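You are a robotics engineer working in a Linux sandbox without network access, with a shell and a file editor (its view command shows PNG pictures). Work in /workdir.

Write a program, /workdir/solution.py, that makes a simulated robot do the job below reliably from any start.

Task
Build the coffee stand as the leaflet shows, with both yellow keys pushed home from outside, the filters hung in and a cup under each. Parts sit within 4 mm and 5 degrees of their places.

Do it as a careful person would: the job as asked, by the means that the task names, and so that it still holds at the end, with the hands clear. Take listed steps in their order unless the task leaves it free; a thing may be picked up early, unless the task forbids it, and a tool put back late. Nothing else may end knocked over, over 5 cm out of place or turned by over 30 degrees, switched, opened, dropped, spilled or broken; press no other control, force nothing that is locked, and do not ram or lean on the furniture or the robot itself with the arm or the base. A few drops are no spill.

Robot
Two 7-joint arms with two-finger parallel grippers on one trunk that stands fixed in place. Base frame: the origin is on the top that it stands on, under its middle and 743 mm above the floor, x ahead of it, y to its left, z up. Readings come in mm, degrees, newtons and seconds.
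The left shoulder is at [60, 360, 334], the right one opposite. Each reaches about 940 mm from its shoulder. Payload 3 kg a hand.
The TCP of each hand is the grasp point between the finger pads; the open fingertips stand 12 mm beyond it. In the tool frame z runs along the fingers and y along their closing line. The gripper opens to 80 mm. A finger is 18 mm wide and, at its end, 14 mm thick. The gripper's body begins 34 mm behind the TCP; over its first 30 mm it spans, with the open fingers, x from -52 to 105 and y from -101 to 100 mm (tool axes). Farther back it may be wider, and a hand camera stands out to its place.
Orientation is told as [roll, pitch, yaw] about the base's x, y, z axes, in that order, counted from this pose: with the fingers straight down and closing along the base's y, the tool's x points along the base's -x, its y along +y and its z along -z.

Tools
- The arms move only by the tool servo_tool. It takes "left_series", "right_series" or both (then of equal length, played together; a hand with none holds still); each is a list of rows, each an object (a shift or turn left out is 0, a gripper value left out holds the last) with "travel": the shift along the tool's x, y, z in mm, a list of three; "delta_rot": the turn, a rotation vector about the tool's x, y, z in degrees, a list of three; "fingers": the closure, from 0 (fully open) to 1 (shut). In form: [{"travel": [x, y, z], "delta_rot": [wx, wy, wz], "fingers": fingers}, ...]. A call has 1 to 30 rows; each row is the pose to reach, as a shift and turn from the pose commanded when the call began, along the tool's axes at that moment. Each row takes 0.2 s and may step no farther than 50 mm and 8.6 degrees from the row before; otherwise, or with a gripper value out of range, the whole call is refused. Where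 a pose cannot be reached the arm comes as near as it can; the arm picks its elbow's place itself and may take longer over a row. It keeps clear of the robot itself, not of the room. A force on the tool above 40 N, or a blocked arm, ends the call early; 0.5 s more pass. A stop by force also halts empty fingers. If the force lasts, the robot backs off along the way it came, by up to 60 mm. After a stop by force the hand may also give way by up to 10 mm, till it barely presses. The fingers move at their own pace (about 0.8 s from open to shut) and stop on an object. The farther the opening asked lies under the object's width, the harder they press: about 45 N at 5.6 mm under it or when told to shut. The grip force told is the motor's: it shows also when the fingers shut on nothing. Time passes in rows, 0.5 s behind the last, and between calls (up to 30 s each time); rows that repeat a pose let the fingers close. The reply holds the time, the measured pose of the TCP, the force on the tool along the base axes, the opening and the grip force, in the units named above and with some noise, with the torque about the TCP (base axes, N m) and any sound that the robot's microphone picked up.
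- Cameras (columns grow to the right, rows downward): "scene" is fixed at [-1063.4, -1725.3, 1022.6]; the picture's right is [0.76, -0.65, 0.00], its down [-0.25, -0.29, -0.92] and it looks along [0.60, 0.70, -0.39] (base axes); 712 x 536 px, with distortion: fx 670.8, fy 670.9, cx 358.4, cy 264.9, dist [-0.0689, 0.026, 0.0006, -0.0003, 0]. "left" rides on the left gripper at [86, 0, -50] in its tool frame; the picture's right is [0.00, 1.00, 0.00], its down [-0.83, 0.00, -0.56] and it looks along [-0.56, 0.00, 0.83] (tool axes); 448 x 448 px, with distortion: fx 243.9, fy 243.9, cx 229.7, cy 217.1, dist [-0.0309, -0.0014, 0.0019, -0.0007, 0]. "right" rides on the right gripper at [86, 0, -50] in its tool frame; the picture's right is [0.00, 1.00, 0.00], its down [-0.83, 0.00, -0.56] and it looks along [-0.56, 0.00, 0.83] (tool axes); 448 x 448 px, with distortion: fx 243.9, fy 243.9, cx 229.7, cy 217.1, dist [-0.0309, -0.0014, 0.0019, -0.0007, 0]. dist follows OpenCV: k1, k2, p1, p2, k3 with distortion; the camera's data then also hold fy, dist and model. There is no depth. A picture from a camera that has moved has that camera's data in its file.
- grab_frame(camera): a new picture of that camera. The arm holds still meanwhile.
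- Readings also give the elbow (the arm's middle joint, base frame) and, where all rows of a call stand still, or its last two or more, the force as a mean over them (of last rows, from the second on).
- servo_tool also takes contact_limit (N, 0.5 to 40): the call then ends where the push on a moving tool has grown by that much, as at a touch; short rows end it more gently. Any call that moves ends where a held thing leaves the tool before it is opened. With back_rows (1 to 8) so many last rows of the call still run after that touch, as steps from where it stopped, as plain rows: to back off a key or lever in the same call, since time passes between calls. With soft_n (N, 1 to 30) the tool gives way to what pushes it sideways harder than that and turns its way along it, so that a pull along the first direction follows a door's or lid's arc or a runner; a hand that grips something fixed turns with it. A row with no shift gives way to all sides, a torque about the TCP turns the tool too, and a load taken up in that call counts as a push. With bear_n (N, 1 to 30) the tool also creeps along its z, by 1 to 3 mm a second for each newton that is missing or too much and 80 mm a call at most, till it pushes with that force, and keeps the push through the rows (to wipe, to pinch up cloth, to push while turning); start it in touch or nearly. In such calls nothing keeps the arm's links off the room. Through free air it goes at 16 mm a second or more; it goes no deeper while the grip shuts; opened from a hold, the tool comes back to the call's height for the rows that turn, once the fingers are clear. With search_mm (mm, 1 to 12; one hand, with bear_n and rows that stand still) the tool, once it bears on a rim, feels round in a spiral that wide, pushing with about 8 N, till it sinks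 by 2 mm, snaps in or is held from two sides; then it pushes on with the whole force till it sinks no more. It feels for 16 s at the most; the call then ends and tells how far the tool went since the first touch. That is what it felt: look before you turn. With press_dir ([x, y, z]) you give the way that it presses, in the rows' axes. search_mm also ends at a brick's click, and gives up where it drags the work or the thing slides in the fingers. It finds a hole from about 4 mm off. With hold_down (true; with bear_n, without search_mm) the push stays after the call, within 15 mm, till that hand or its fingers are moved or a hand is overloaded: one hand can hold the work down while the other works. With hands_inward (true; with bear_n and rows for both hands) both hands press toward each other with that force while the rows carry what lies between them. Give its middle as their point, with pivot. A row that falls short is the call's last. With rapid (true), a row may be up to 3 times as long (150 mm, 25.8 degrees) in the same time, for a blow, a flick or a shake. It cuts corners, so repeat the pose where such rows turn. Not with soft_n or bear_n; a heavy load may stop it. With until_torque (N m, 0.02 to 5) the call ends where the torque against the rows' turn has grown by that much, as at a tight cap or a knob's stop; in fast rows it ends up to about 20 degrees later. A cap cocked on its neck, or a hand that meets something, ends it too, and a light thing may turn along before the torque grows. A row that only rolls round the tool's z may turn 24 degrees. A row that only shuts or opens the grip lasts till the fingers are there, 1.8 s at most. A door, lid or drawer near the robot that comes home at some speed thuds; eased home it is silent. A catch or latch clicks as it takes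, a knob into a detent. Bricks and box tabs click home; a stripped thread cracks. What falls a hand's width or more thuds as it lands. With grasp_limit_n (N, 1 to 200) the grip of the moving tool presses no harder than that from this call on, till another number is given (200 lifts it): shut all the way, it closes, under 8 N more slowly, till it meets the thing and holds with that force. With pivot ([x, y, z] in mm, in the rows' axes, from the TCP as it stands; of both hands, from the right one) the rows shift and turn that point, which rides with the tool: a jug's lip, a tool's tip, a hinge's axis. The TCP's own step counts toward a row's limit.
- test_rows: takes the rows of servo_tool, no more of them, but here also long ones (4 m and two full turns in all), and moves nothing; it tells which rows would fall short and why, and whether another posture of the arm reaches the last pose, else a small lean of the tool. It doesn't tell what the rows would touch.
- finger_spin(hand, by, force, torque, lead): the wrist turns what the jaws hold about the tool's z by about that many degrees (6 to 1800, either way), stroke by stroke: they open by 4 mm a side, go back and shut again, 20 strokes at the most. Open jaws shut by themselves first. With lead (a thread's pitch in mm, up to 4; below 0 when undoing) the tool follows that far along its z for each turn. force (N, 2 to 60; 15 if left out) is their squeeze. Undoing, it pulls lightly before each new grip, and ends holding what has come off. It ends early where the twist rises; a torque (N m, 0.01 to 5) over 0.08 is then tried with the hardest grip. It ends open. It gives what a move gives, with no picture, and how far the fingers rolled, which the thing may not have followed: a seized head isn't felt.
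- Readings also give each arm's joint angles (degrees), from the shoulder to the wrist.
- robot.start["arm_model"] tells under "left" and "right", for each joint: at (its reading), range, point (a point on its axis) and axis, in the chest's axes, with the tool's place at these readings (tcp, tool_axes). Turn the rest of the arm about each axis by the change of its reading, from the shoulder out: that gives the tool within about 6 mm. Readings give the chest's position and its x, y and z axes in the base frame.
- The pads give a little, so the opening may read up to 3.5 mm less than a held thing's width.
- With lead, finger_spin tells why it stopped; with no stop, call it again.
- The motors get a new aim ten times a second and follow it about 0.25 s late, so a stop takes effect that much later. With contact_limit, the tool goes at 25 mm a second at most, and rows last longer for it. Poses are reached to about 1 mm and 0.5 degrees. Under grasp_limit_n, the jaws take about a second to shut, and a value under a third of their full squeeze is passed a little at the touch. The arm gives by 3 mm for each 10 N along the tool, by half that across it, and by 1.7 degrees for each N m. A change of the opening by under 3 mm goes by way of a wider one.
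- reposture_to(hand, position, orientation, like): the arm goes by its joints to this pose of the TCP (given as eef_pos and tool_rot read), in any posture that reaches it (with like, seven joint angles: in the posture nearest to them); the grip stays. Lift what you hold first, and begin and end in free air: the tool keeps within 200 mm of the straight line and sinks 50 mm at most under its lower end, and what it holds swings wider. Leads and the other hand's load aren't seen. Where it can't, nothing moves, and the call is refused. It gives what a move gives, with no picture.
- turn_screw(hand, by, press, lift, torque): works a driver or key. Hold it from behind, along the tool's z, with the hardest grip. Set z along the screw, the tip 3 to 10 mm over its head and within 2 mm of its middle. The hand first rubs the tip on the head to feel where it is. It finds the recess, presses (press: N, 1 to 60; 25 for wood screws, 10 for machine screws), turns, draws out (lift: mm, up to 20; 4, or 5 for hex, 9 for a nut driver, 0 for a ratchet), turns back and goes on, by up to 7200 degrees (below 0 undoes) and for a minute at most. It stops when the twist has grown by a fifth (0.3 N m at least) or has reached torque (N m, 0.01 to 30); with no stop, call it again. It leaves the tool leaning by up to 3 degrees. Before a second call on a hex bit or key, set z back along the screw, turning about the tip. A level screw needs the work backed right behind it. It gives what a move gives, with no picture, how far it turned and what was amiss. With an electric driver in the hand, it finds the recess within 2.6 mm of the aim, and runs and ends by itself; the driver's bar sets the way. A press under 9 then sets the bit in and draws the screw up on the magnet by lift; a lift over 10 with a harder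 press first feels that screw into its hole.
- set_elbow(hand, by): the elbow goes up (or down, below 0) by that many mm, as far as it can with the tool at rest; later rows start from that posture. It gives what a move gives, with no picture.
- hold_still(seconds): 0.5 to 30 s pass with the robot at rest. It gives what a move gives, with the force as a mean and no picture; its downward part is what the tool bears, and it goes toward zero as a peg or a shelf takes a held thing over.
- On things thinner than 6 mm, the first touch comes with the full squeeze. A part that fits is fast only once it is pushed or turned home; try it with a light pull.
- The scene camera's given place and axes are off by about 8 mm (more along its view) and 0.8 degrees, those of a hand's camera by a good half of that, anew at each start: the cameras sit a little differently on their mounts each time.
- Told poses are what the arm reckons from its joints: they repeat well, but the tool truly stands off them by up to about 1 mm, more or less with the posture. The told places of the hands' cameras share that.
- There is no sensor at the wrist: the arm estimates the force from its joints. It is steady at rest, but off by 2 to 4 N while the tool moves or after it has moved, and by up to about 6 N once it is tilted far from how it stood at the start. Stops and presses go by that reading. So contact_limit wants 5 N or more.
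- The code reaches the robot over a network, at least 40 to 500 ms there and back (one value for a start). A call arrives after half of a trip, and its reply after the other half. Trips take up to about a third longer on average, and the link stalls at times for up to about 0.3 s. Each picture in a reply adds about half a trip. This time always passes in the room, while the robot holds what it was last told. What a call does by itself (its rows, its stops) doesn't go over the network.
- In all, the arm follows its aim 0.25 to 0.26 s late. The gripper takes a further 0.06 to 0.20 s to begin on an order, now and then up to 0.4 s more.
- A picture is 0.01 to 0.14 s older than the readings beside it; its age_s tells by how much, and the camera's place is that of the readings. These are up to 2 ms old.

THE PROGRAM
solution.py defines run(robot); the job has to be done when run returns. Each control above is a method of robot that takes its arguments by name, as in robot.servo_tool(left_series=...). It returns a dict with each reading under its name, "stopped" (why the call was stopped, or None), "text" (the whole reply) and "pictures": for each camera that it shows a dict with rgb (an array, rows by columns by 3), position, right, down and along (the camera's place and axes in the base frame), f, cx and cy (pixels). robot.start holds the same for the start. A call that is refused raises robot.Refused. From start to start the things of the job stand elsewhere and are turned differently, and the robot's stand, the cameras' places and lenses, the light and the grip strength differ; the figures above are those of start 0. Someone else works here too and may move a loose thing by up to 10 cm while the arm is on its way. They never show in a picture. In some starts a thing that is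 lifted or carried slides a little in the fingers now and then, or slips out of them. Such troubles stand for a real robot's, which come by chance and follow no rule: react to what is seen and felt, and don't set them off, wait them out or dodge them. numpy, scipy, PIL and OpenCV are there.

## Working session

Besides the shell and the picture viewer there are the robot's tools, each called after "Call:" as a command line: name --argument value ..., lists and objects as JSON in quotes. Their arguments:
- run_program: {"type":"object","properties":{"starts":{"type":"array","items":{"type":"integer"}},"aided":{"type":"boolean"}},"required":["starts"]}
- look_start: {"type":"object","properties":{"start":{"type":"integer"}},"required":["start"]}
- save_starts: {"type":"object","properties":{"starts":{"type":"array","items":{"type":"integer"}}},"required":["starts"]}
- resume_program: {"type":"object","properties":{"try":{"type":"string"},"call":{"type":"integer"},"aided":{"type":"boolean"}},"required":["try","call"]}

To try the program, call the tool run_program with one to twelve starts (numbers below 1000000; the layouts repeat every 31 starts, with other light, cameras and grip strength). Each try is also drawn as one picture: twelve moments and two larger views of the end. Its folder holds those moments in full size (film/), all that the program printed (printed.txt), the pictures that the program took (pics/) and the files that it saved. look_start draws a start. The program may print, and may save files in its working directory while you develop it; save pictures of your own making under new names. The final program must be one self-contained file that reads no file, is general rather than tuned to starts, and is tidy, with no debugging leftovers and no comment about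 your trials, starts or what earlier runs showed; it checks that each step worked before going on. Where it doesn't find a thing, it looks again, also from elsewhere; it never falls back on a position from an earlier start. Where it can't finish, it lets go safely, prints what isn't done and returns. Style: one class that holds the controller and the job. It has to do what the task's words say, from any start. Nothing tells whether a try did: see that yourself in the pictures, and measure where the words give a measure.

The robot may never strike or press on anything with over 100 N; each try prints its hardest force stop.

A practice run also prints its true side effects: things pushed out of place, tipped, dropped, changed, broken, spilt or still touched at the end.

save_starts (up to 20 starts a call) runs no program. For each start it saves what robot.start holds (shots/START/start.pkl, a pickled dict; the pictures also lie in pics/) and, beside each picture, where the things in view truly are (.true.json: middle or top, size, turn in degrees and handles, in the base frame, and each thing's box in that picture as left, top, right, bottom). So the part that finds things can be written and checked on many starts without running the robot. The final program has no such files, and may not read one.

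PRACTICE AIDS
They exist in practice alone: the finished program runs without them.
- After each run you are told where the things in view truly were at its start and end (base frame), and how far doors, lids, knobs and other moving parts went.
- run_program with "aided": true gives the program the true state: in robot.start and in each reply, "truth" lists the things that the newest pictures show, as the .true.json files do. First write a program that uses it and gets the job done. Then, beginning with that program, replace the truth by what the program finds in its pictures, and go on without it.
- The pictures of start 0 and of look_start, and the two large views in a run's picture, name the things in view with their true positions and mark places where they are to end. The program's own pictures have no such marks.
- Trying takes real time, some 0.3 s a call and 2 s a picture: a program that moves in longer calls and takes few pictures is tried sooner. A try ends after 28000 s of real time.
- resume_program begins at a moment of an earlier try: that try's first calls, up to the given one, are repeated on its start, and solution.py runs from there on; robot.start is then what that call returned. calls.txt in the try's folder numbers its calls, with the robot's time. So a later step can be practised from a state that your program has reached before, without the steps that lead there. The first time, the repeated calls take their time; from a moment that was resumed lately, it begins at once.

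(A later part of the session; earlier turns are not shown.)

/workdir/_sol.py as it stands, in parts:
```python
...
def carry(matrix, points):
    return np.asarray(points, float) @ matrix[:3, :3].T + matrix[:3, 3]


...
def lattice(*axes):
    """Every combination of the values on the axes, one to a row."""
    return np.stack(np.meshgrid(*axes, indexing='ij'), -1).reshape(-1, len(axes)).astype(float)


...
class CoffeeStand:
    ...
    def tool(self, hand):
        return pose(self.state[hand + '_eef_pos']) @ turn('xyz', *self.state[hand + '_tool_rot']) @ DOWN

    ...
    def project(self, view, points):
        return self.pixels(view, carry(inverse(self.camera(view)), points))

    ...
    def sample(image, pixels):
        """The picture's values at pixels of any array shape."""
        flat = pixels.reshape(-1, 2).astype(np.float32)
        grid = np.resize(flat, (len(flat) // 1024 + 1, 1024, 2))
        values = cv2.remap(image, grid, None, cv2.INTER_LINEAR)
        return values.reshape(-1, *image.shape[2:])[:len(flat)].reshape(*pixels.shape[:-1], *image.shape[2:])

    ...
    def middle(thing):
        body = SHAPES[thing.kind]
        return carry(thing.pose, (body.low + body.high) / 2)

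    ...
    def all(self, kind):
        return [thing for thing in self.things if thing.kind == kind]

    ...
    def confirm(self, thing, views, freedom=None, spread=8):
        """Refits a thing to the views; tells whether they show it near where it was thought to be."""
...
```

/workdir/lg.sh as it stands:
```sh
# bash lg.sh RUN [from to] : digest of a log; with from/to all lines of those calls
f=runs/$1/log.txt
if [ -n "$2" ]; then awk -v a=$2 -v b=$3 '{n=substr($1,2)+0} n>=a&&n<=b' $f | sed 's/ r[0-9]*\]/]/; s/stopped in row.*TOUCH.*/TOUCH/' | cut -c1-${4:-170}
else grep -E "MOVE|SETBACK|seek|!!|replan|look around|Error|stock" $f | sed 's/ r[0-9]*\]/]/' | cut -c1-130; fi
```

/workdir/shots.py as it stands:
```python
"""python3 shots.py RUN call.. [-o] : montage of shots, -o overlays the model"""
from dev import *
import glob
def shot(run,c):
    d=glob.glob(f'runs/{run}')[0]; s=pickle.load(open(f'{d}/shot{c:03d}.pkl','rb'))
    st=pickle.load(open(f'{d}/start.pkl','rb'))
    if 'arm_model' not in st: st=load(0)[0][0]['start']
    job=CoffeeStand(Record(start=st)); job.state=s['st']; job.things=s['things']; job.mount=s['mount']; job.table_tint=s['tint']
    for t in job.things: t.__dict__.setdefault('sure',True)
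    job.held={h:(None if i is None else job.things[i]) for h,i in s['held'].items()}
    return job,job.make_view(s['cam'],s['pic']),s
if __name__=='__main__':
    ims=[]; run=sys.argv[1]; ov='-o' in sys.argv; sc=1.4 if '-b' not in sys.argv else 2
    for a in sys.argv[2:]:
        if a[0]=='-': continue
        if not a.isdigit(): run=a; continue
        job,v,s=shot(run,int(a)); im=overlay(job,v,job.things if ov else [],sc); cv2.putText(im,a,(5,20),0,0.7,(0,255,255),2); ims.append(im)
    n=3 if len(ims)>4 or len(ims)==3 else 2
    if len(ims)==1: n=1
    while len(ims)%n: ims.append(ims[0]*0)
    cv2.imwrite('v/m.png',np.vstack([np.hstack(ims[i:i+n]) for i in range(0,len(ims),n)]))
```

Call:
run_program --starts '[1,7,17,21]' --aided true

```text
start 1: the program ran to its end; ended at 794 s after 495 calls; force stops 0; side effects: none; picture: runs/016_start1/film.png
truly, at the start (base frame, mm): coffee stand base middle [219.0, -206.0, 15.0], turned -85.0 degrees; filter board middle [343.0, 45.0, 7.0], turned 1.0 degrees; painted upright middle [344.0, 199.0, 7.0], turned -2.0 degrees; tenon key middle [494.0, -105.0, 11.0], turned -172.0 degrees; enamel cup middle [404.0, -76.0, 29.0], turned -68.0 degrees; cloth filter middle [46.0, -688.0, 17.0], turned 147.0 degrees; painted upright middle [384.0, -429.0, 7.0], turned 10.0 degrees; tenon key middle [364.0, -208.0, 11.0], turned 0.0 degrees; enamel cup middle [395.0, -267.0, 29.0], turned 170.0 degrees; cloth filter middle [291.0, -680.0, 17.0], turned -6.0 degrees; leaflet middle [639.0, -200.0, 133.0], turned -90.0 degrees; filter drying rack middle [189.0, -563.0, 50.0], turned -92.0 degrees
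truly, at the end (base frame, mm): coffee stand base middle [340.0, -51.0, 15.0], turned -90.0 degrees; filter board middle [340.0, -51.0, 207.0], turned -90.0 degrees; painted upright middle [341.0, 74.0, 124.0], turned 90.0 degrees; tenon key middle [340.0, -176.0, 225.0], turned -90.0 degrees; enamel cup middle [328.0, 0.0, 56.0], turned -178.0 degrees; cloth filter middle [308.0, -103.0, 179.0], turned 180.0 degrees; painted upright middle [339.0, -176.0, 124.0], turned -90.0 degrees; tenon key middle [341.0, 74.0, 225.0], turned 90.0 degrees; enamel cup middle [329.0, -103.0, 56.0], turned 179.0 degrees; cloth filter middle [309.0, 1.0, 179.0], turned 179.0 degrees; filter drying rack middle [189.0, -563.0, 50.0], turned -92.0 degrees
The coffee stand is built.

start 7: the program ran to its end; ended at 1000 s after 626 calls; force stops 1, the hardest at 40 N; side effects: none; picture: runs/016_start7/film.png
truly, at the start (base frame, mm): coffee stand base middle [228.0, -206.0, 15.0], turned -83.0 degrees; filter board middle [321.0, 57.0, 7.0], turned -3.0 degrees; painted upright middle [232.0, 205.0, 7.0], turned -16.0 degrees; tenon key middle [491.0, -179.0, 11.0], turned 14.0 degrees; enamel cup middle [400.0, -146.0, 29.0], turned -86.0 degrees; cloth filter middle [377.0, -398.0, 28.0], turned -51.0 degrees; painted upright middle [324.0, -415.0, 7.0], turned -56.0 degrees; tenon key middle [481.0, -393.0, 11.0], turned -127.0 degrees; enamel cup middle [395.0, -245.0, 29.0], turned 165.0 degrees; cloth filter middle [278.0, -660.0, 17.0], turned 165.0 degrees; filter drying rack middle [231.0, -551.0, 50.0], turned -100.0 degrees; leaflet middle [645.0, -226.0, 133.0], turned -90.0 degrees
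truly, at the end (base frame, mm): coffee stand base middle [328.0, -19.0, 15.0], turned -90.0 degrees; filter board middle [328.0, -19.0, 207.0], turned 90.0 degrees; painted upright middle [329.0, 106.0, 124.0], turned 90.0 degrees; tenon key middle [328.0, -144.0, 225.0], turned -89.0 degrees; enamel cup middle [318.0, 33.0, 56.0], turned -178.0 degrees; cloth filter middle [297.0, -72.0, 179.0], turned -176.0 degrees; painted upright middle [328.0, -143.0, 124.0], turned -90.0 degrees; tenon key middle [329.0, 107.0, 225.0], turned 92.0 degrees; enamel cup middle [317.0, -72.0, 56.0], turned -177.0 degrees; cloth filter middle [298.0, 33.0, 179.0], turned 180.0 degrees; filter drying rack middle [232.0, -551.0, 50.0], turned -100.0 degrees
The coffee stand is built.

start 17: the program ran to its end; ended at 604 s after 349 calls; force stops 1, the hardest at 40 N; side effects: none; picture: runs/016_start17/film.png
truly, at the start (base frame, mm): coffee stand base middle [238.0, -44.0, 15.0], turned -95.0 degrees; filter board middle [360.0, 209.0, 7.0], turned 0.0 degrees; painted upright middle [303.0, 323.0, 7.0], turned 5.0 degrees; tenon key middle [421.0, 106.0, 11.0], turned 57.0 degrees; enamel cup middle [446.0, 6.0, 29.0], turned 3.0 degrees; cloth filter middle [186.0, -521.0, 17.0], turned -156.0 degrees; painted upright middle [359.0, -255.0, 7.0], turned 4.0 degrees; tenon key middle [492.0, -75.0, 11.0], turned -43.0 degrees; enamel cup middle [379.0, -79.0, 29.0], turned -89.0 degrees; cloth filter middle [337.0, -405.0, 65.0], turned -79.0 degrees; leaflet middle [639.0, 9.0, 133.0], turned -88.0 degrees
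truly, at the end (base frame, mm): coffee stand base middle [322.0, -8.0, 15.0], turned -90.0 degrees; filter board middle [360.0, 209.0, 7.0], turned 0.0 degrees; painted upright middle [322.0, 117.0, 124.0], turned 90.0 degrees; tenon key middle [421.0, 106.0, 11.0], turned 57.0 degrees; enamel cup middle [312.0, -58.0, 56.0], turned 176.0 degrees; cloth filter middle [186.0, -521.0, 17.0], turned -156.0 degrees; painted upright middle [323.0, -133.0, 124.0], turned -90.0 degrees; tenon key middle [521.0, 449.0, 11.0], turned 94.0 degrees; enamel cup middle [514.0, -95.0, 21.0], turned 73.0 degrees; cloth filter middle [337.0, -405.0, 65.0], turned -79.0 degrees
Giving up: no way to put a cup in its place
Not done: 1 x cup, 1 x board, 2 x key, 2 x filter

start 21: the program ran to its end; ended at 1194 s after 700 calls; force stops 0; side effects: none; picture: runs/016_start21/film.png
truly, at the start (base frame, mm): coffee stand base middle [274.0, -193.0, 15.0], turned -96.0 degrees; filter board middle [325.0, 61.0, 7.0], turned -2.0 degrees; painted upright middle [294.0, 204.0, 7.0], turned -2.0 degrees; tenon key middle [422.0, -156.0, 11.0], turned -30.0 degrees; enamel cup middle [450.0, -78.0, 29.0], turned 94.0 degrees; cloth filter middle [86.0, -635.0, 17.0], turned 151.0 degrees; painted upright middle [258.0, -406.0, 7.0], turned 1.0 degrees; tenon key middle [426.0, -406.0, 11.0], turned 82.0 degrees; enamel cup middle [454.0, -303.0, 29.0], turned 161.0 degrees; cloth filter middle [337.0, -687.0, 17.0], turned 52.0 degrees; leaflet middle [637.0, -178.0, 133.0], turned -93.0 degrees; filter drying rack middle [253.0, -578.0, 50.0], turned -101.0 degrees
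truly, at the end (base frame, mm): coffee stand base middle [322.0, -14.0, 15.0], turned -90.0 degrees; filter board middle [322.0, -14.0, 207.0], turned -90.0 degrees; painted upright middle [322.0, -139.0, 124.0], turned -90.0 degrees; tenon key middle [322.0, 112.0, 225.0], turned 90.0 degrees; enamel cup middle [309.0, -65.0, 56.0], turned 178.0 degrees; cloth filter middle [291.0, -67.0, 179.0], turned 179.0 degrees; painted upright middle [322.0, 111.0, 124.0], turned 90.0 degrees; tenon key middle [322.0, -139.0, 225.0], turned -90.0 degrees; enamel cup middle [311.0, 37.0, 56.0], turned -179.0 degrees; cloth filter middle [292.0, 39.0, 179.0], turned -179.0 degrees; filter drying rack middle [270.0, -572.0, 50.0], turned 93.0 degrees
The coffee stand is built.
```

```bash
cd /workdir; cp -r src /tmp/src_ctx7a; for s in 1 7 17 21; do echo == $s; bash lg.sh 016_start$s | cut -c1-110; done
```

```text
== 1
[33 43s] stock [('base', array([ 220., -206.,   15.]), 0.89), ('board', array([344.,  45.,   7.]), 0.95), ('ra
[33 43s] MOVE board left to None False [549.2 305.1   0. ] cost 4.5 w 38
[53 88s] MOVE cup right to None False [ 579.7 -572.7    0. ] cost 4.3 w 55.5
[74 121s] MOVE key right to None False [ 424.3 -592.9    0. ] cost 5.8 w 20
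[92 147s] MOVE key right to None False [566.8 103.    0. ] cost 5.1 w 16
[104 167s] !! in-hand search 0.53 [0. 0.]
[111 176s] MOVE base left to None False [339.6 -50.5   0. ] cost 0.2 w 43
[136 223s] seek base True [339.8 -51.3  15. ] [0. 0. 1.] 0.89 False
[136 223s] MOVE upright left to 1 True [340.7  73.7  10. ] cost 2.3 w 50
[159 259s] MOVE upright right to -1 True [ 339.  -176.3   10. ] cost 1.9 w 50
[188 304s] MOVE cup right to 1 True [340.2   0.7  27. ] cost 0.3 w 55.5
[214 344s] MOVE cup right to None False [ 411.3 -354.     0. ] cost 6.5 w 55.5
[219 357s] replan
[219 357s] MOVE cup right to -1 True [ 339.5 -103.3   27. ] cost 0.9 w 55.5
[239 384s] MOVE board left to -1 True [339.8 -51.3 200. ] cost 0.3 w 38
[265 422s] MOVE key right to 1 True [340.7  80.7 214. ] cost 0.3 w 16
[292 463s] MOVE key left to -1 True [ 338.9 -183.3  214. ] cost 0.7 w 16
[319 502s] MOVE key right pinch cost 0.2 w 34
[331 528s] MOVE key left pinch cost 0.2 w 34
[343 555s] MOVE filter right to -1 True [ 339.5 -103.3  214. ] cost 2.2 w 13.5
[363 593s] !! in-hand search 0.49 [0. 0.]
[366 597s] !! in-hand search 0.49 [0. 0.]
[370 605s] SETBACK holding something is in the way of the filter
[372 606s] !! in-hand search 0.58 [1.7 3.8]
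[375 610s] !! in-hand search 0.57 [0.  0.2]
[381 619s] MOVE filter right to 1 False [340.2   0.7 214. ] cost 6.3 w 13.5
[399 649s] !! in-hand search 0.38 [0. 0.]
[402 654s] !! in-hand search 0.53 [0. 0.]
[408 663s] MOVE filter left to 1 True [340.2   0.7 214. ] cost 1.0 w 13.5
[427 695s] !! in-hand search 0.54 [0. 0.]
[430 698s] !! in-hand search 0.54 [0. 0.]
[459 741s] seek filter True [ 307.7 -104.7  178.2] [-0. -0.  1.] 0.69 False
[459 741s] MOVE filter left to -1 True [ 339.5 -103.3  214. ] cost 0.7 w 13.5
[472 759s] !! in-hand search 0.48 [0. 0.]
[475 762s] !! in-hand search 0.5 [0. 0.]
== 7
[33 40s] stock [('base', array([ 229., -206.,   15.]), 0.9), ('board', array([321.,  56.,   7.]), 0.94), ('rac
[33 40s] MOVE board left to None False [503.7 253.7   0. ] cost 4.5 w 38
[53 82s] MOVE cup right to None False [ 496.9 -584.5    0. ] cost 4.5 w 55.5
[73 113s] MOVE key right to None False [535.5  51.9   0. ] cost 5.6 w 16
[91 141s] MOVE base left to None False [336.6 -26.3  -0. ] cost 0.2 w 43
[123 200s] seek base True [ 228.4 -205.9   15. ] [0. 0. 1.] 0.81 False
[123 200s] MOVE base left to None False [336.4 -25.9  -0. ] cost 0.2 w 43
[139 229s] SETBACK the base slipped out of the fingers
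[150 246s] seek base True [ 232.8 -199.    15. ] [ 0. -0.  1.] 0.88 False
[150 246s] MOVE base left to None False [328.8 -19.   -0. ] cost 0.7 w 43
[177 303s] seek base True [328.7 -18.2  15. ] [-0.  0.  1.] 0.86 False
[177 303s] MOVE filter right to None False [ 469.6 -747.6   37.5] cost 5.4 w 13.5
[193 330s] !! in-hand search 0.55 [1.2 0.4]
[207 347s] seek filter True [ 504.6 -773.7   18.3] [-0.3 -0.9  0.3] 0.76 False
[207 347s] MOVE upright right to -1 True [ 328.4 -143.2   10. ] cost 2.4 w 50
[240 396s] MOVE upright left to 1 True [329.1 106.8  10. ] cost 3.7 w 50
[273 445s] MOVE cup right to 1 True [328.9  33.8  27. ] cost 0.4 w 55.5
[299 486s] MOVE cup right to -1 True [328.6 -70.2  27. ] cost 0.9 w 55.5
[304 494s] replan
[304 494s] MOVE cup right to -1 True [328.6 -70.2  27. ] cost 0.9 w 55.5
[325 522s] MOVE board left to -1 True [328.7 -18.2 200. ] cost 0.3 w 38
[350 559s] MOVE key right to 1 True [329.1 113.8 214. ] cost 0.4 w 16
[367 587s] !! in-hand search 0.76 [17.6 17.7]
[367 587s] SETBACK holding the key has slid in the fingers
[380 601s] MOVE key left to -1 True [ 328.4 -150.2  214. ] cost 0.7 w 16
[407 637s] MOVE key left pinch cost 0.2 w 34
[417 656s] MOVE key right pinch cost 0.2 w 34
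[429 680s] MOVE filter right to -1 True [328.6 -70.2 214. ] cost 1.0 w 13.5
[447 712s] !! in-hand search 0.59 [1.5 1.4]
[450 715s] !! in-hand search 0.57 [0.1 0.4]
[454 723s] SETBACK holding something is in the way of the filter
[462 739s] !! in-hand search 0.51 [0. 0.]
[481 766s] seek filter True [480.4 247.2  18.8] [-0.3 -0.9  0.3] 0.73 False
[481 766s] MOVE filter right to -1 True [328.6 -70.2 214. ] cost 1.5 w 13.5
[504 811s] !! in-hand search 0.6 [1.8 1.7]
[507 814s] !! in-hand search 0.61 [0.1 0.2]
[513 823s] MOVE rack right to None False [ 343.6 -433.4    0. ] cost 11.7 w 38
[533 858s] MOVE filter right to 1 False [328.9  33.8 214. ] cost 5.7 w 13.5
[551 892s] !! in-hand search 0.58 [2.2 6.5]
[554 896s] !! in-hand search 0.62 [0.2 0.3]
[560 905s] MOVE filter right to 1 True [328.9  33.8 214. ] cost 0.6 w 13.5
[567 914s] replan
[567 914s] MOVE filter right to 1 True [328.9  33.8 214. ] cost 0.6 w 13.5
[582 934s] !! in-hand search 0.41 [0. 0.]
[585 938s] !! in-hand search 0.42 [0. 0.]
[591 947s] MOVE rack right to None True [ 231.2 -551.4   -0. ] cost 2.1 w 38
== 17
[33 43s] stock [('base', array([238., -45.,  15.]), 0.86), ('board', array([361., 209.,   7.]), 0.93), ('rack'
[33 43s] MOVE cup right to None False [ 591.  -359.4    0. ] cost 4.1 w 55.5
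[50 88s] MOVE key left to None False [521.5 455.4   0. ] cost 6.9 w 20
[80 135s] seek key True [521.8 449.2  11. ] [ 0. -0.  1.] 0.78 False
[80 135s] MOVE base left to None False [322.2  -8.8  -0. ] cost 0.3 w 43
[106 177s] seek base True [322.7  -8.1  15. ] [ 0. -0.  1.] 0.88 False
[106 177s] MOVE upright right to -1 True [ 323.4 -133.1   10. ] cost 2.8 w 50
[134 222s] MOVE upright left to 1 True [322.  116.9  10. ] cost 2.3 w 50
[163 268s] MOVE cup right to 1 True [322.4  43.9  27. ] cost 0.4 w 55.5
[177 294s] SETBACK the cup slipped out of the fingers
[189 313s] seek cup True [ 616.4 -419.2   22.8] [-0.5  0.8 -0. ] 0.49 False
[189 313s] MOVE cup left to -1 True [323.  -60.1  27. ] cost 1.5 w 55.5
[225 375s] seek cup True [312.6 -60.2  55.9] [-0. -0.  1.] 0.76 True
[225 375s] MOVE cup right to None False [ 579.3 -386.6    7.7] cost 7.1 w 55.5
[252 420s] !! stopped left [-4.6  0.5 13.1 82.8 -0.9 88.8 15.1] [46.  48.1 10.6 69.   9.  50.4 26.1]
[256 425s] seek cup True [ 578.9 -381.    28.9] [-0. -0. -1.] 0.68 False
[256 425s] MOVE cup right to None False [ 590.4 -386.5   44.8] cost 19.9 w 55.5
[277 466s] MOVE cup right to None False [ 572.2 -429.9    7.7] cost 5.9 w 55.5
[290 490s] SETBACK the cup slipped out of the fingers
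[316 543s] seek cup False [ 569.  -419.9   38.6] [-0.8 -0.1  0.6] 0.08 False
[348 592s] stock [('base', array([323.,  -8.,  15.]), 0.73), ('board', array([361., 209.,   7.]), 0.93), ('rac
[348 592s] SETBACK no way to put a cup in its place
[348 592s] SETBACK no way to put a cup in its place
[348 592s] SETBACK no way to put a cup in its place
[348 592s] SETBACK no way to put a cup in its place
[348 592s] SETBACK no way to put a cup in its place
[348 592s] SETBACK no way to put a cup in its place
[348 592s] SETBACK no way to put a cup in its place
[348 592s] SETBACK no way to put a cup in its place
[348 592s] SETBACK no way to put a cup in its place
[348 592s] SETBACK no way to put a cup in its place
[348 592s] SETBACK no way to put a cup in its place
== 21
[35 47s] stock [('base', array([ 275., -193.,   15.]), 0.93), ('board', array([325.,  62.,   7.]), 0.95), ('ra
[35 47s] MOVE board left to None False [546.1 262.    0. ] cost 4.6 w 38
[56 92s] MOVE key right to None False [ 548.4 -551.7    0. ] cost 5.9 w 20
[78 128s] MOVE base left to None False [322.6 -13.    0. ] cost 0.2 w 43
[103 181s] seek base True [322.2 -13.8  15. ] [ 0. -0.  1.] 0.88 False
[103 181s] MOVE upright right to None False [152.  227.8   7. ] cost 8.8 w 50
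[119 212s] SETBACK holding something is in the way of the upright
[124 222s] !! in-hand search 0.89 [13.5  0.5]
[131 232s] MOVE upright right to None False [ 411.3 -800.8    7. ] cost 7.7 w 50
[147 261s] SETBACK holding the upright has slid in the fingers
[156 274s] MOVE upright right to -1 True [ 322.1 -138.8   10. ] cost 1.8 w 50
[160 282s] !! stopped right [ 35.6  10.4  -1.9 119.6 -13.2  53.6 -27.8] [ 66.6  24.8  12.9 120.2  -9.7  47.9  
[162 283s] !! stopped right [ 29.5  12.   -4.8 104.9 -10.9  64.5 -40.2] [ 66.6  24.8  12.9 120.2  -9.7  47.9  
[164 285s] !! stopped right [ 32.1   6.3  -2.7 117.8 -12.4  58.3 -33.5] [ 66.6  24.8  12.9 120.2  -9.7  47.9  
[166 286s] !! stopped right [ 31.3   1.4  -2.9 120.  -12.1  59.6 -37.1] [ 66.6  24.8  12.9 120.2  -9.7  47.9  
[166 286s] SETBACK no free way for the right arm
[166 286s] MOVE upright right to -1 True [ 322.1 -138.8   10. ] cost 3.7 w 50
[167 286s] !! stopped right [ 31.3   1.4  -2.9 120.  -12.1  59.6 -37.1] [ 66.6  24.8  12.9 120.2  -9.7  47.9  
[169 290s] !! stopped right [ 25.1 -26.6  -4.5 136.7 -13.3  69.4 -46. ] [ 66.6  24.8  12.9 120.2  -9.7  47.9  
[171 292s] !! stopped right [ 55.1 -19.7  14.5 156.6   0.8  54.  -19.8] [ 66.6  24.8  12.9 120.2  -9.7  47.9  
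[173 294s] !! stopped right [ 47.4  -9.    9.1 152.2  -6.4  47.4 -26.5] [ 66.6  24.8  12.9 120.2  -9.7  47.9  
[173 294s] SETBACK no free way for the right arm
[173 294s] MOVE upright right to -1 True [ 322.1 -138.8   10. ] cost 5.6 w 50
[174 294s] !! stopped right [ 47.4  -9.    9.1 152.2  -6.4  47.4 -26.5] [ 66.6  24.8  12.9 120.2  -9.7  47.9  
[176 299s] !! stopped right [ 56.7   7.1  20.6 138.5  -6.6  46.9  -5.2] [ 66.6  24.8  12.9 120.2  -9.7  47.9  
[178 301s] !! stopped right [ 50.9   7.7  16.2 139.1  -9.2  45.2 -13.2] [ 66.6  24.8  12.9 120.2  -9.7  47.9  
[181 304s] !! stopped right [ 37.   -2.4   6.3 120.9  -8.2  62.4 -16.6] [ 66.6  24.8  12.9 120.2  -9.7  47.9  
[181 304s] SETBACK no free way for the right arm
[181 304s] MOVE upright right to -1 True [ 322.1 -138.8   10. ] cost 7.5 w 50
[182 304s] !! stopped right [ 37.   -2.4   6.3 120.9  -8.2  62.4 -16.6] [ 66.6  24.8  12.9 120.2  -9.7  47.9  
[184 309s] !! stopped right [ 29.   -8.2 -21.8 122.9 -18.4  31.3 -43.9] [ 66.6  24.8  12.9 120.2  -9.7  47.9  
[186 310s] !! stopped right [ 28.9 -12.  -17.7 125.3 -20.7  29.4 -31.8] [ 66.6  24.8  12.9 120.2  -9.7  47.9  
[188 313s] !! stopped right [ 33.3   3.5  -4.9 114.1 -33.4  31.7  -4.4] [ 66.6  24.8  12.9 120.2  -9.7  47.9  
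[188 313s] SETBACK no free way for the right arm
[188 313s] MOVE upright right to -1 True [ 322.1 -138.8   10. ] cost 9.4 w 50
[189 313s] !! stopped right [ 33.3   3.5  -4.9 114.1 -33.4  31.7  -4.4] [ 66.6  24.8  12.9 120.2  -9.7  47.9  
[191 321s] !! stopped right [ 31.2  -2.9  -6.2 116.2 -28.2  34.  -13. ] [ 66.6  24.8  12.9 120.2  -9.7  47.9  
[193 323s] !! stopped right [ 47.1  10.5  14.7 129.6 -10.   51.5 -18.8] [ 66.6  24.8  12.9 120.2  -9.7  47.9  
[195 326s] !! stopped right [ 40.8 -17.6   9.7 139.6  -4.7  67.2 -35.6] [ 66.6  24.8  12.9 120.2  -9.7  47.9  
[195 326s] SETBACK no free way for the right arm
[195 326s] MOVE upright right to None False [146.  260.6   7. ] cost 11.1 w 50
[216 365s] MOVE upright right to -1 True [ 322.1 -138.8   10. ] cost 4.0 w 50
[249 415s] MOVE upright right to 1 True [322.3 111.2  10. ] cost 4.4 w 50
[290 510s] SETBACK holding the upright does not go home
[296 516s] SETBACK holding the upright has slid in the fingers
[308 536s] MOVE upright left to 1 True [322.3 111.2  10. ] cost 1.8 w 50
[337 583s] MOVE cup left to -1 True [322.1 -65.8  27. ] cost 0.4 w 55.5
[363 627s] MOVE cup right to 1 True [322.2  38.2  27. ] cost 0.6 w 55.5
[388 666s] MOVE board left to -1 True [322.2 -13.8 200. ] cost 0.3 w 38
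[415 707s] MOVE key right to 1 True [322.3 118.2 214. ] cost 0.2 w 16
[441 746s] MOVE key right to -1 True [ 322.1 -145.8  214. ] cost 1.7 w 16
[465 778s] MOVE key right pinch cost 0.2 w 34
[475 798s] MOVE key left pinch cost 0.2 w 34
[487 825s] MOVE filter right to -1 False [322.1 -65.8 214. ] cost 6.5 w 13.5
[516 886s] MOVE filter right to -1 True [322.1 -65.8 214. ] cost 0.9 w 13.5
[537 915s] MOVE rack right to None False [ 334.8 -484.5    0. ] cost 11.0 w 38
[556 952s] MOVE filter right to 1 False [322.2  38.2 214. ] cost 5.0 w 13.5
[584 1000s] MOVE filter right to 1 True [322.2  38.2 214. ] cost 0.6 w 13.5
[601 1028s] !! in-hand search 0.52 [0. 0.]
[604 1032s] !! in-hand search 0.49 [0. 0.]
[610 1042s] MOVE rack right to None True [ 253.4 -578.    -0. ] cost 1.6 w 38
[621 1060s] SETBACK the rack slipped out of the fingers
[632 1075s] seek rack True [ 334.4 -484.4   50.3] [0. 0. 1.] 0.91 False
[632 1075s] MOVE rack right to None True [ 253.4 -578.    -0. ] cost 2.4 w 38
[644 1096s] SETBACK the rack slipped out of the fingers
[659 1120s] seek rack True [ 280.4 -556.4   50. ] [ 0. -0.  1.] 0.94 False
[659 1120s] MOVE rack right to None True [ 269.4 -578.    -0. ] cost 9.1 w 38
```

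View /workdir/runs/016_start7/film.png

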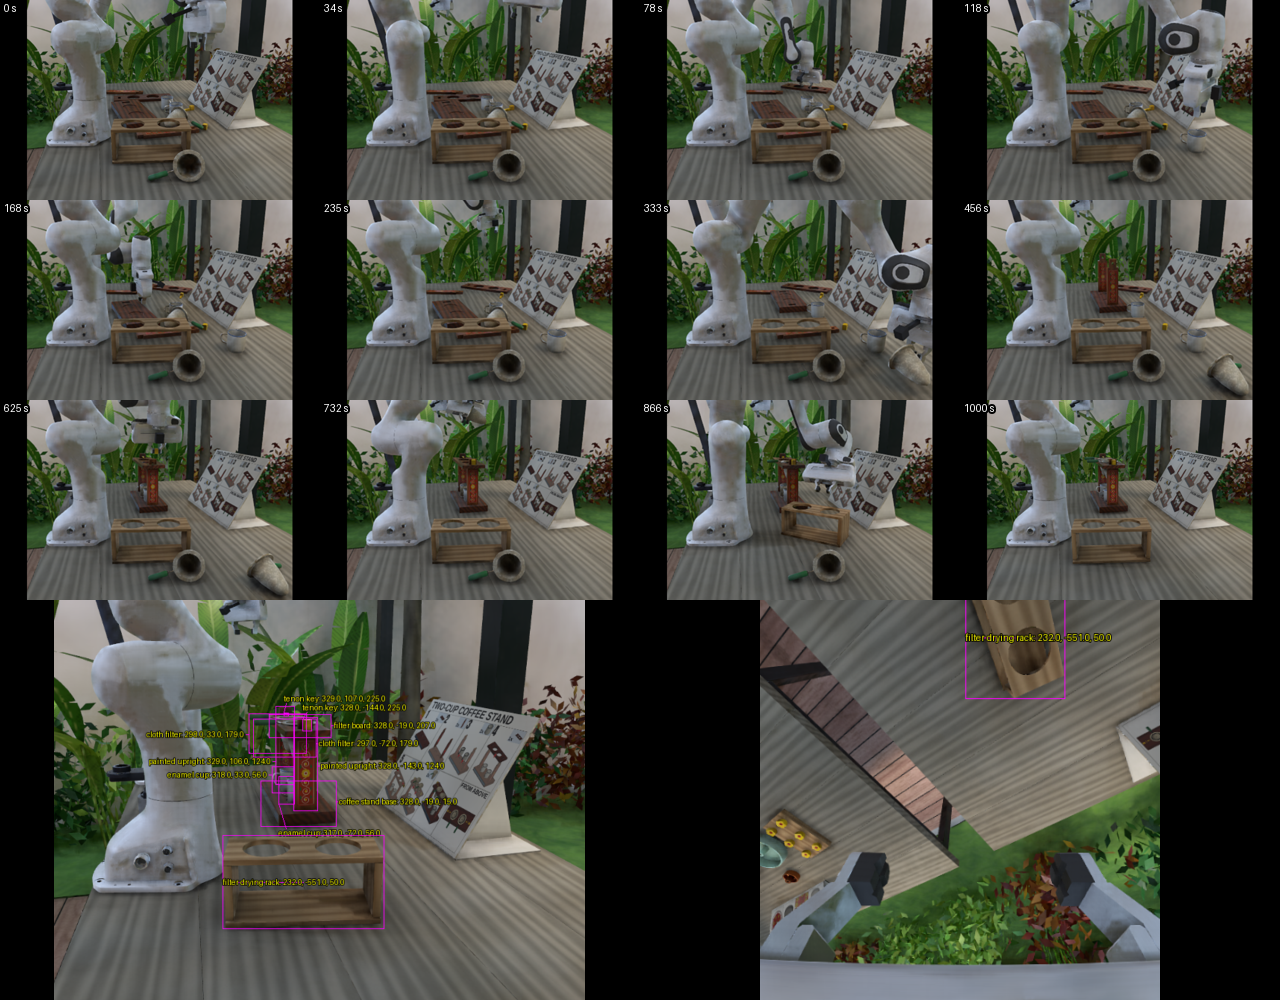

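```bash
cd /workdir && bash lg.sh 016_start21 103 163 200
```

```text
[103 181s]   look r
[103 181s] confirm base 0.88 498 [0.3 0. ]
[103 181s] seek base True [322.2 -13.8  15. ] [ 0. -0.  1.] 0.88 False
[103 181s]     truth [([322.0, -14.0, 15.0], -90.0, 0)] [([322.0, -14.0, 15.0], -90.0)] mine [([322.2, -13.8, 15.0], 90)]
[103 181s] MOVE upright right to None False [152.  227.8   7. ] cost 8.8 w 50
[104 188s]   servo r  [387.6  81.2 196.5] F [ 0.2  0.1 -1.5] op 74.2 
[105 190s]   repos r dq=1 [231.1 206.2 103.3] F [-0.2 -0.8 -0.2] op 74.2 
[106 190s]   look r
[106 190s] confirm upright 0.91 164 [1.3 0.2]
[107 192s]   servo r  [218.6 208.1  54.9] F [0.4 0.2 0. ] op 74.2 
[108 195s]   servo r contac=7 [211.  208.   15.6] F [0.8 0.5 0.5] op 74.2 
[109 196s]   servo r  [210.6 208.   15.7] F [ 0.3  0.4 -0.6] op 49.7 
[110 198s]   servo r contac=25 [210.3 207.5  25.8] F [0.5 0.6 0.2] op 50.0 
[111 200s]   servo r  [210.4 207.5 105.2] F [ 0.8  1.1 -0.7] op 49.0 
[112 202s]   repos r dq=2 [182.7 203.9  99.9] F [0.8 0.5 0.3] op 49.0 
[113 204s]   repos r dq=1 [150.5 196.3 105.6] F [ 1.6 -0.1 -0.5] op 49.0 
[114 204s]   look r
[114 204s] confirm upright 0.54 164 [2.7 3.3]
[115 205s]   servo r  [150.9 196.4 105.7] F [ 0.9 -1.5 -0.3] op 49.0 
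[116 207s]   servo r  [151.8 197.1  41.2] F [ 0.9 -0.4 -0.4] op 49.0 
[117 209s]   servo r contac=6 [150.5 196.9  25.9] F [ 0.  -0.3  0.7] op 49.0 TOUCH
[117 209s] down short 10.21
[118 210s]   servo r  [151.2 197.3  40.7] F [ 1.5 -0.9 -1.4] op 49.0 
[119 212s]   servo r  [150.2 196.3 105.9] F [ 0.5  0.2 -1. ] op 49.0 
[119 212s] SETBACK holding something is in the way of the upright
[120 216s]   repos r dq=1 [152.6 166.7 102.7] F [0.  0.5 0.1] op 49.0 
[121 218s]   repos r dq=2 [154.3 134.1 101.4] F [ 1.1  0.5 -0.9] op 49.0 
[122 220s]   repos r dq=1 [156.1 100.1 102.4] F [ 0.4  0.7 -0.7] op 49.0 
[123 222s]   repos r dq=3 [159.7  65.  106.4] F [-0.9  1.3 -1.8] op 49.0 
[124 222s]   look r
[124 222s] confirm upright 0.5 162 [6.1 2.4]
[124 222s] !! in-hand search 0.89 [13.5  0.5]
[125 224s]   servo r  [159.   56.9 115.7] F [ 0.2  1.7 -1.1] op 49.0 
[126 226s]   servo r  [159.1  57.6  52. ] F [-0.1  0.6  0. ] op 49.0 
[127 228s]   servo r contac=6 [159.1  56.8  26.1] F [-0.3  0.1 -0.2] op 49.0 TOUCH
[127 228s] down short -0.39
[128 230s]   servo r  [159.1  56.8  26. ] F [-0.2  0.5 -1. ] op 73.8 
[129 231s]   servo r  [159.3  63.4  49.6] F [ 0.7 -0.2 -0.1] op 73.8 
[130 232s]   servo r  [159.8  80.8 113.9] F [ 0.6  0.4 -1.2] op 73.8 
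[131 232s]   look r
[131 232s] confirm upright 0.77 148 [0.5 0. ]
[131 232s] set upright True [0.5 0. ]
[131 232s]     truth [([163.0, 138.0, 7.0], 88.0, 90), ([258.0, -406.0, 7.0], 1.0, 90)] [([322.0, -14.0, 15.0], -90.0)] mine [([162.7, 148.6, 7.0], 88), ([258.6, -405.2, 7.0], 1)]
[131 232s] CHECKPOINT 131
[131 232s] MOVE upright right to None False [ 411.3 -800.8    7. ] cost 7.7 w 50
[132 238s]   repos r dq=1 [296.  -20.4 122.2] F [-0.4  0.6 -0.9] op 73.8 
[133 240s]   repos r dq=7 [ 374.6 -152.8  134.5] F [-0.8  1.8 -0.8] op 73.8 
[134 242s]   repos r dq=11 [ 392.4 -288.3  148.4] F [-0.4  1.9 -0.3] op 73.8 
[135 244s]   repos r dq=2 [ 359.5 -403.2  162. ] F [ 1.1  1.9 -0.2] op 73.8 
[136 245s]   repos r dq=2 [ 360.  -403.1   91.8] F [-0.5  1.4 -0.4] op 73.8 
[137 245s]   look r
[137 245s] confirm upright 0.93 227 [0.4 0.2]
[138 247s]   servo r  [ 331.4 -404.9   50.1] F [-0.5  1.8 -0.2] op 73.8 
[139 250s]   servo r contac=7 [ 309.7 -404.7   16.4] F [0.9 1.5 0.4] op 73.8 
[140 251s]   servo r  [ 309.9 -404.3   16.6] F [-0.4  2.   0.9] op 49.7 
[141 253s]   servo r contac=25 [ 309.7 -404.1   26.6] F [-0.7  1.5 -0.9] op 49.7 
[142 255s]   servo r  [ 310.4 -404.9  107. ] F [ 0.5  0.7 -1.4] op 49.7 
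[143 256s]   repos r dq=0 [ 310.6 -405.3  177. ] F [-0.3  1.1 -0.7] op 49.7 
[144 258s]   repos r dq=1 [ 466.  -542.1  188.8] F [ 0.1  0.7 -1.3] op 49.7 
[145 260s]   repos r dq=1 [ 556.1 -721.2  176.5] F [-0.3  1.6  0.1] op 49.7 
[146 261s]   repos r dq=1 [ 555.9 -720.9  107.2] F [ 0.2  1.5 -0.9] op 49.7 
[147 261s]   look r
[147 261s] confirm upright 0.94 239 [45.9 15.1]
[147 261s] SETBACK holding the upright has slid in the fingers
[148 264s]   repos r dq=0 [ 555.6 -667.6  109.4] F [-0.9  1.4 -2.7] op 49.7 
[149 264s]   look r
[149 264s] confirm upright 0.94 237 [0.1 0.3]
[150 265s]   servo r  [ 555.7 -667.8  109. ] F [-1.3  1.7 -2. ] op 49.7 
[151 267s]   servo r  [ 556.2 -668.5   43.8] F [-0.2  2.1 -0.2] op 49.7 
[152 269s]   servo r contac=6 [ 556.3 -667.8   17.1] F [ 0.   1.4 -1.1] op 49.7 TOUCH
[152 269s] down short -1.84
[153 271s]   servo r  [ 555.6 -667.3   17.1] F [-1.   1.5 -1.9] op 73.4 
[154 272s]   servo r  [ 567.8 -651.1   33.4] F [-1.9  1.1 -2.2] op 73.4 
[155 274s]   servo r  [ 596.  -613.8   76.3] F [-0.2  1.4 -1.1] op 73.4 
[156 274s]   look r
[156 274s] confirm upright 0.9 261 [0.7 0. ]
[156 274s] set upright True [0.7 0. ]
[156 274s]     truth [([163.0, 138.0, 7.0], 88.0, 90), ([524.0, -711.0, 7.0], 54.0, 90)] [([322.0, -14.0, 15.0], -90.0)] mine [([162.7, 148.6, 7.0], 88), ([524.4, -710.2, 7.0], 54)]
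[156 274s] CHECKPOINT 156
[156 274s] MOVE upright right to -1 True [ 322.1 -138.8   10. ] cost 1.8 w 50
[157 278s]   repos r dq=1 [ 532.3 -635.6  166.1] F [ 0.4  1.7 -1.5] op 73.4 
[158 280s]   repos r dq=4 [ 593.1 -514.1  371. ] F [ 0.6 -0.1 -0.8] op 73.4 
[159 282s]   repos r dq=2 [542.2 -69.2 237.2] F [ 0.2 -0.3 -0.7] op 73.4 
[160 282s]   reposture_to right REFUSED it found no way there; nothing moved
[160 282s] !! stopped right [ 35.6  10.4  -1.9 119.6 -13.2  53.6 -27.8] [ 66.6  24.8  12.9 120.2  -9.7  47.9  -1.5]
[161 283s]   repos r dq=1 [ 625.5 -130.1  319.5] F [-0.1 -0.5  0.6] op 73.4 
[162 283s]   reposture_to right REFUSED it found no way there; nothing moved
[162 283s] !! stopped right [ 29.5  12.   -4.8 104.9 -10.9  64.5 -40.2] [ 66.6  24.8  12.9 120.2  -9.7  47.9  -1.5]
[163 285s]   repos r dq=1 [ 562.7 -107.7  283.7] F [0.4 0.8 0.3] op 73.4 
```

```bash
cd /workdir && bash lg.sh 016_start21 262 308 160 | grep -v repos; python3 shots.py 016_start21 114 124 131 -o
```

```text
[266 446s]   look r
[266 446s] confirm upright 0.93 194 [4.1 0.5]
[266 446s] stand [('ba', 0.0, 0)] [0. 0.] 0.0
[267 447s]   servo r  [322.4 100.  223.9] F [ 0.  -0.4 -0.1] op 49.7 
[268 449s]   servo r  [322.2 100.6 185.9] F [-0.2 -0.6 -0.4] op 49.7 
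[269 449s]   look r
[269 449s] confirm upright 0.93 197 [0.4 0.1]
[269 449s] stand [('ba', 0.13, 16)] [-0.  -0.1] 0.0
[270 450s]   servo r  [322.7  99.6 186.3] F [ 0.8 -0.4 -0.2] op 49.7 
[271 452s]   servo r contac=10 [322.6 100.  174.8] F [ 1.7 -0.6  0.9] op 49.7 TOUCH
[271 452s] plug short (0, 0) 20.48
[272 453s]   servo r  [321.6 102.1 180.3] F [ 0.3 -0.4 -0.7] op 49.7 
[273 455s]   servo r contac=10 [321.9 102.1 174.6] F [ 0.7 -0.8  0.1] op 49.7 TOUCH
[273 455s] plug short (2.2, 0) 20.19
[274 456s]   servo r  [321.8  97.5 180.1] F [-0.3 -0.5 -1. ] op 49.7 
[275 457s]   servo r contac=10 [322.4  98.2 174.9] F [-0.6 -0.8  1.9] op 49.7 TOUCH
[275 457s] plug short (-2.2, 0) 20.54
[276 458s]   servo r  [319.8  99.5 179.5] F [ 0.7 -0.7 -0.9] op 49.7 
[277 460s]   servo r contac=10 [320.4  99.9 174.9] F [ 0.2 -1.2  0.3] op 49.7 TOUCH
[277 460s] plug short (0, 2.2) 20.54
[278 461s]   servo r  [323.6  99.2 180. ] F [ 0.3 -1.1 -1.4] op 49.7 
[279 463s]   servo r contac=10 [324.1 100.6 174.9] F [ 0.5 -1.2  0.4] op 49.7 TOUCH
[279 463s] plug short (0, -2.2) 20.54
[280 464s]   servo r  [322.2 103.9 179.6] F [ 0.2 -1.7 -0.8] op 49.7 
[281 465s]   servo r contac=10 [322.1 104.3 174.7] F [ 0.1 -0.5  0. ] op 49.7 TOUCH
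[281 465s] plug short (4.4, 0) 20.34
[282 467s]   servo r  [322.9  95.  180. ] F [-0.1 -0.4 -1.5] op 49.7 
[283 468s]   servo r contac=10 [322.5  95.7 175. ] F [ 0.5 -0.8  1. ] op 49.7 TOUCH
[283 468s] plug short (-4.4, 0) 20.62
[284 470s]   servo r  [322.   99.2 179.6] F [ 0.3 -1.1 -1.4] op 49.7 
[285 471s]   servo r contac=10 [322.8 100.4 174.7] F [ 0.5 -0.5 -0.2] op 49.7 TOUCH
[285 471s] plug short (0, 0) 20.32
[286 488s]   servo r bear_n=15 search=8 [323.8 105.9 174. ] F [-2.3  0.4  6.9] op 49.7 
[286 488s]      TEXT the right tool went since the first touch: [1.6, 5.9, -0.7]
[287 490s]   servo r bear_n=20 [324.9 106.9 173.5] F [-2.8  0.3 18.7] op 49.7 
[288 507s]   servo r bear_n=25 search=3 [325.2 108.8 171.6] F [-2.4 -1.4  7.5] op 49.7 
[288 507s]      TEXT the right tool went since the first touch: [0.3, 2.0, -2.0]
[288 507s] plug short after press 17.25 [ 0.8  8.8 17.3]
[289 508s]   servo r  [324.8 108.3 183.4] F [ 0.1 -1.  -1. ] op 49.7 
[290 510s]   servo r  [323.  100.4 220.3] F [ 0.7 -0.5 -1.3] op 49.7 
[290 510s] SETBACK holding the upright does not go home
[292 511s]   look r
[292 511s] confirm upright 0.7 201 [6.5 1.4]
[292 511s] stand [('ba', 0.0, 0)] [0. 0.] 0.0
[293 513s]   servo r  [321.6  93.6 229.1] F [-0.7 -1.3 -0.6] op 49.7 
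[294 514s]   servo r  [323.1  92.4 191. ] F [ 0.8 -0.3  0.3] op 49.7 
[295 514s]   look r
[295 514s] confirm upright 0.81 280 [12.1 12.5]
[296 516s]   servo r  [323. 100. 225.] F [-0.3 -0.8 -0.8] op 49.7 
[296 516s] SETBACK holding the upright has slid in the fingers
[301 527s]   look r
[301 527s] confirm upright 0.82 281 [2.9 0.6]
[302 528s]   servo r  [344.6 291.5 136.5] F [ 1.   1.4 -0.8] op 49.7 
[303 530s]   servo r  [343.5 291.2  71.3] F [-0.2  0.4 -0.4] op 49.7 
[304 532s]   servo r contac=6 [344.7 290.9  41.8] F [-0.3  0.4 -1.2] op 49.7 
[304 532s] down short -4.25
[305 533s]   servo r  [344.7 290.8  41.9] F [-0.8  0.   0.4] op 74.5 
[306 535s]   servo r  [353.1 288.4  65.5] F [1.  0.1 0.7] op 74.5 
[307 536s]   servo r  [373.7 279.3 125.6] F [-0.5  1.3 -0.4] op 74.5 
[308 536s]   look r
[308 536s] confirm upright 0.89 212 [3.4 0.2]
[308 536s] set upright True [3.4 0.2]
[308 536s]     truth [([322.0, -139.0, 124.0], -90.0, 0), ([315.0, 302.0, 7.0], -21.0, 90)] [([322.0, -14.0, 15.0], -90.0)] mine [([322.1, -138.8, 124.0], -118)
[308 536s] CHECKPOINT 308
[308 536s] MOVE upright left to 1 True [322.3 111.2  10. ] cost 1.8 w 50
```

View /workdir/v/m.png

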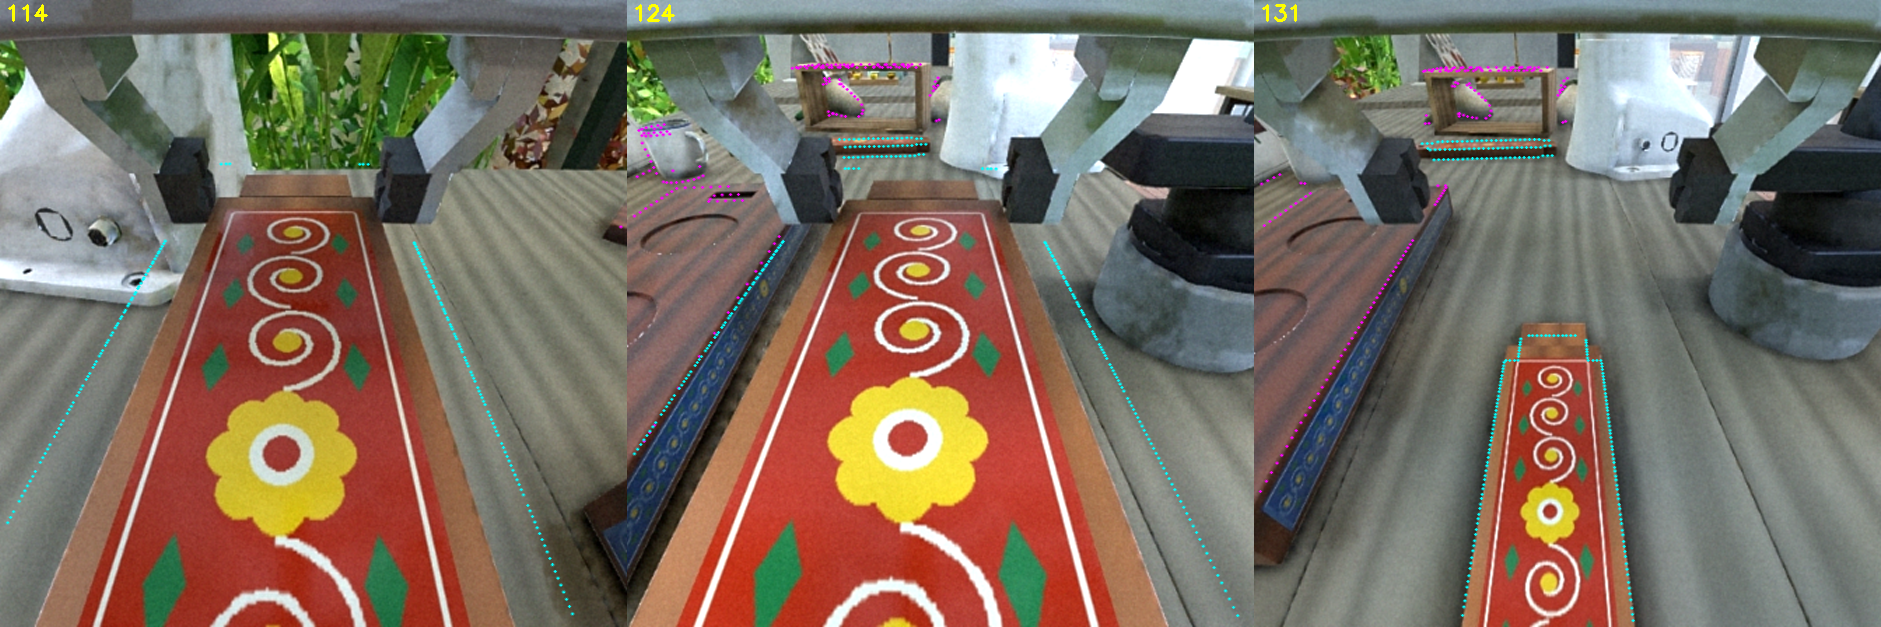

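```bash
cd /workdir && cat shots.py && cat > t26.py <<'E'
from shots import *
ims=[]
for run,c in (('016_start21',137),('016_start21',156),('016_start1',None)):
    if c is None: continue
    job,v,s=shot(run,c)
    u=min(job.all('upright'),key=lambda t:np.linalg.norm(job.middle(t)-v.tool[:3,3])); job.confirm(u,[v]); print(u.match)
    k=6; g=lattice(np.arange(-30,30,1/k),np.arange(-5,235,1/k),[7])[:,[1,0,2]]
    im=job.sample(v.rgb,job.project(v,carry(u.pose,g))).reshape(60*k,-1,3)[...,::-1].copy()
    for x in range(0,231,10): cv2.line(im,((x+5)*k,0),((x+5)*k,14),(255,255,255),1); cv2.putText(im,str(x),((x+5)*k-10,26),0,.4,(255,255,255))
    for y in range(-25,26,5): cv2.line(im,(0,(y+30)*k),(14,(y+30)*k),(255,255,255),1)
    ims.append(im)
cv2.imwrite('v/a.png',np.vstack(ims))
E
python3 t26.py; python3 shots.py 016_start21 266 269 292 -o
```

```text
"""python3 shots.py RUN call.. [-o] : montage of shots, -o overlays the model"""
from dev import *
import glob
def shot(run,c):
    d=glob.glob(f'runs/{run}')[0]; s=pickle.load(open(f'{d}/shot{c:03d}.pkl','rb'))
    st=pickle.load(open(f'{d}/start.pkl','rb'))
    if 'arm_model' not in st: st=load(0)[0][0]['start']
    job=CoffeeStand(Record(start=st)); job.state=s['st']; job.things=s['things']; job.mount=s['mount']; job.table_tint=s['tint']
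    for t in job.things: t.__dict__.setdefault('sure',True)
    job.held={h:(None if i is None else job.things[i]) for h,i in s['held'].items()}
    return job,job.make_view(s['cam'],s['pic']),s
if __name__=='__main__':
    ims=[]; run=sys.argv[1]; ov='-o' in sys.argv; sc=1.4 if '-b' not in sys.argv else 2
    for a in sys.argv[2:]:
        if a[0]=='-': continue
        if not a.isdigit(): run=a; continue
        job,v,s=shot(run,int(a)); im=overlay(job,v,job.things if ov else [],sc); cv2.putText(im,a,(5,20),0,0.7,(0,255,255),2); ims.append(im)
    n=3 if len(ims)>4 or len(ims)==3 else 2
    if len(ims)==1: n=1
    while len(ims)%n: ims.append(ims[0]*0)
    cv2.imwrite('v/m.png',np.vstack([np.hstack(ims[i:i+n]) for i in range(0,len(ims),n)]))
0.9265509991606405
0.9012051324774749
```

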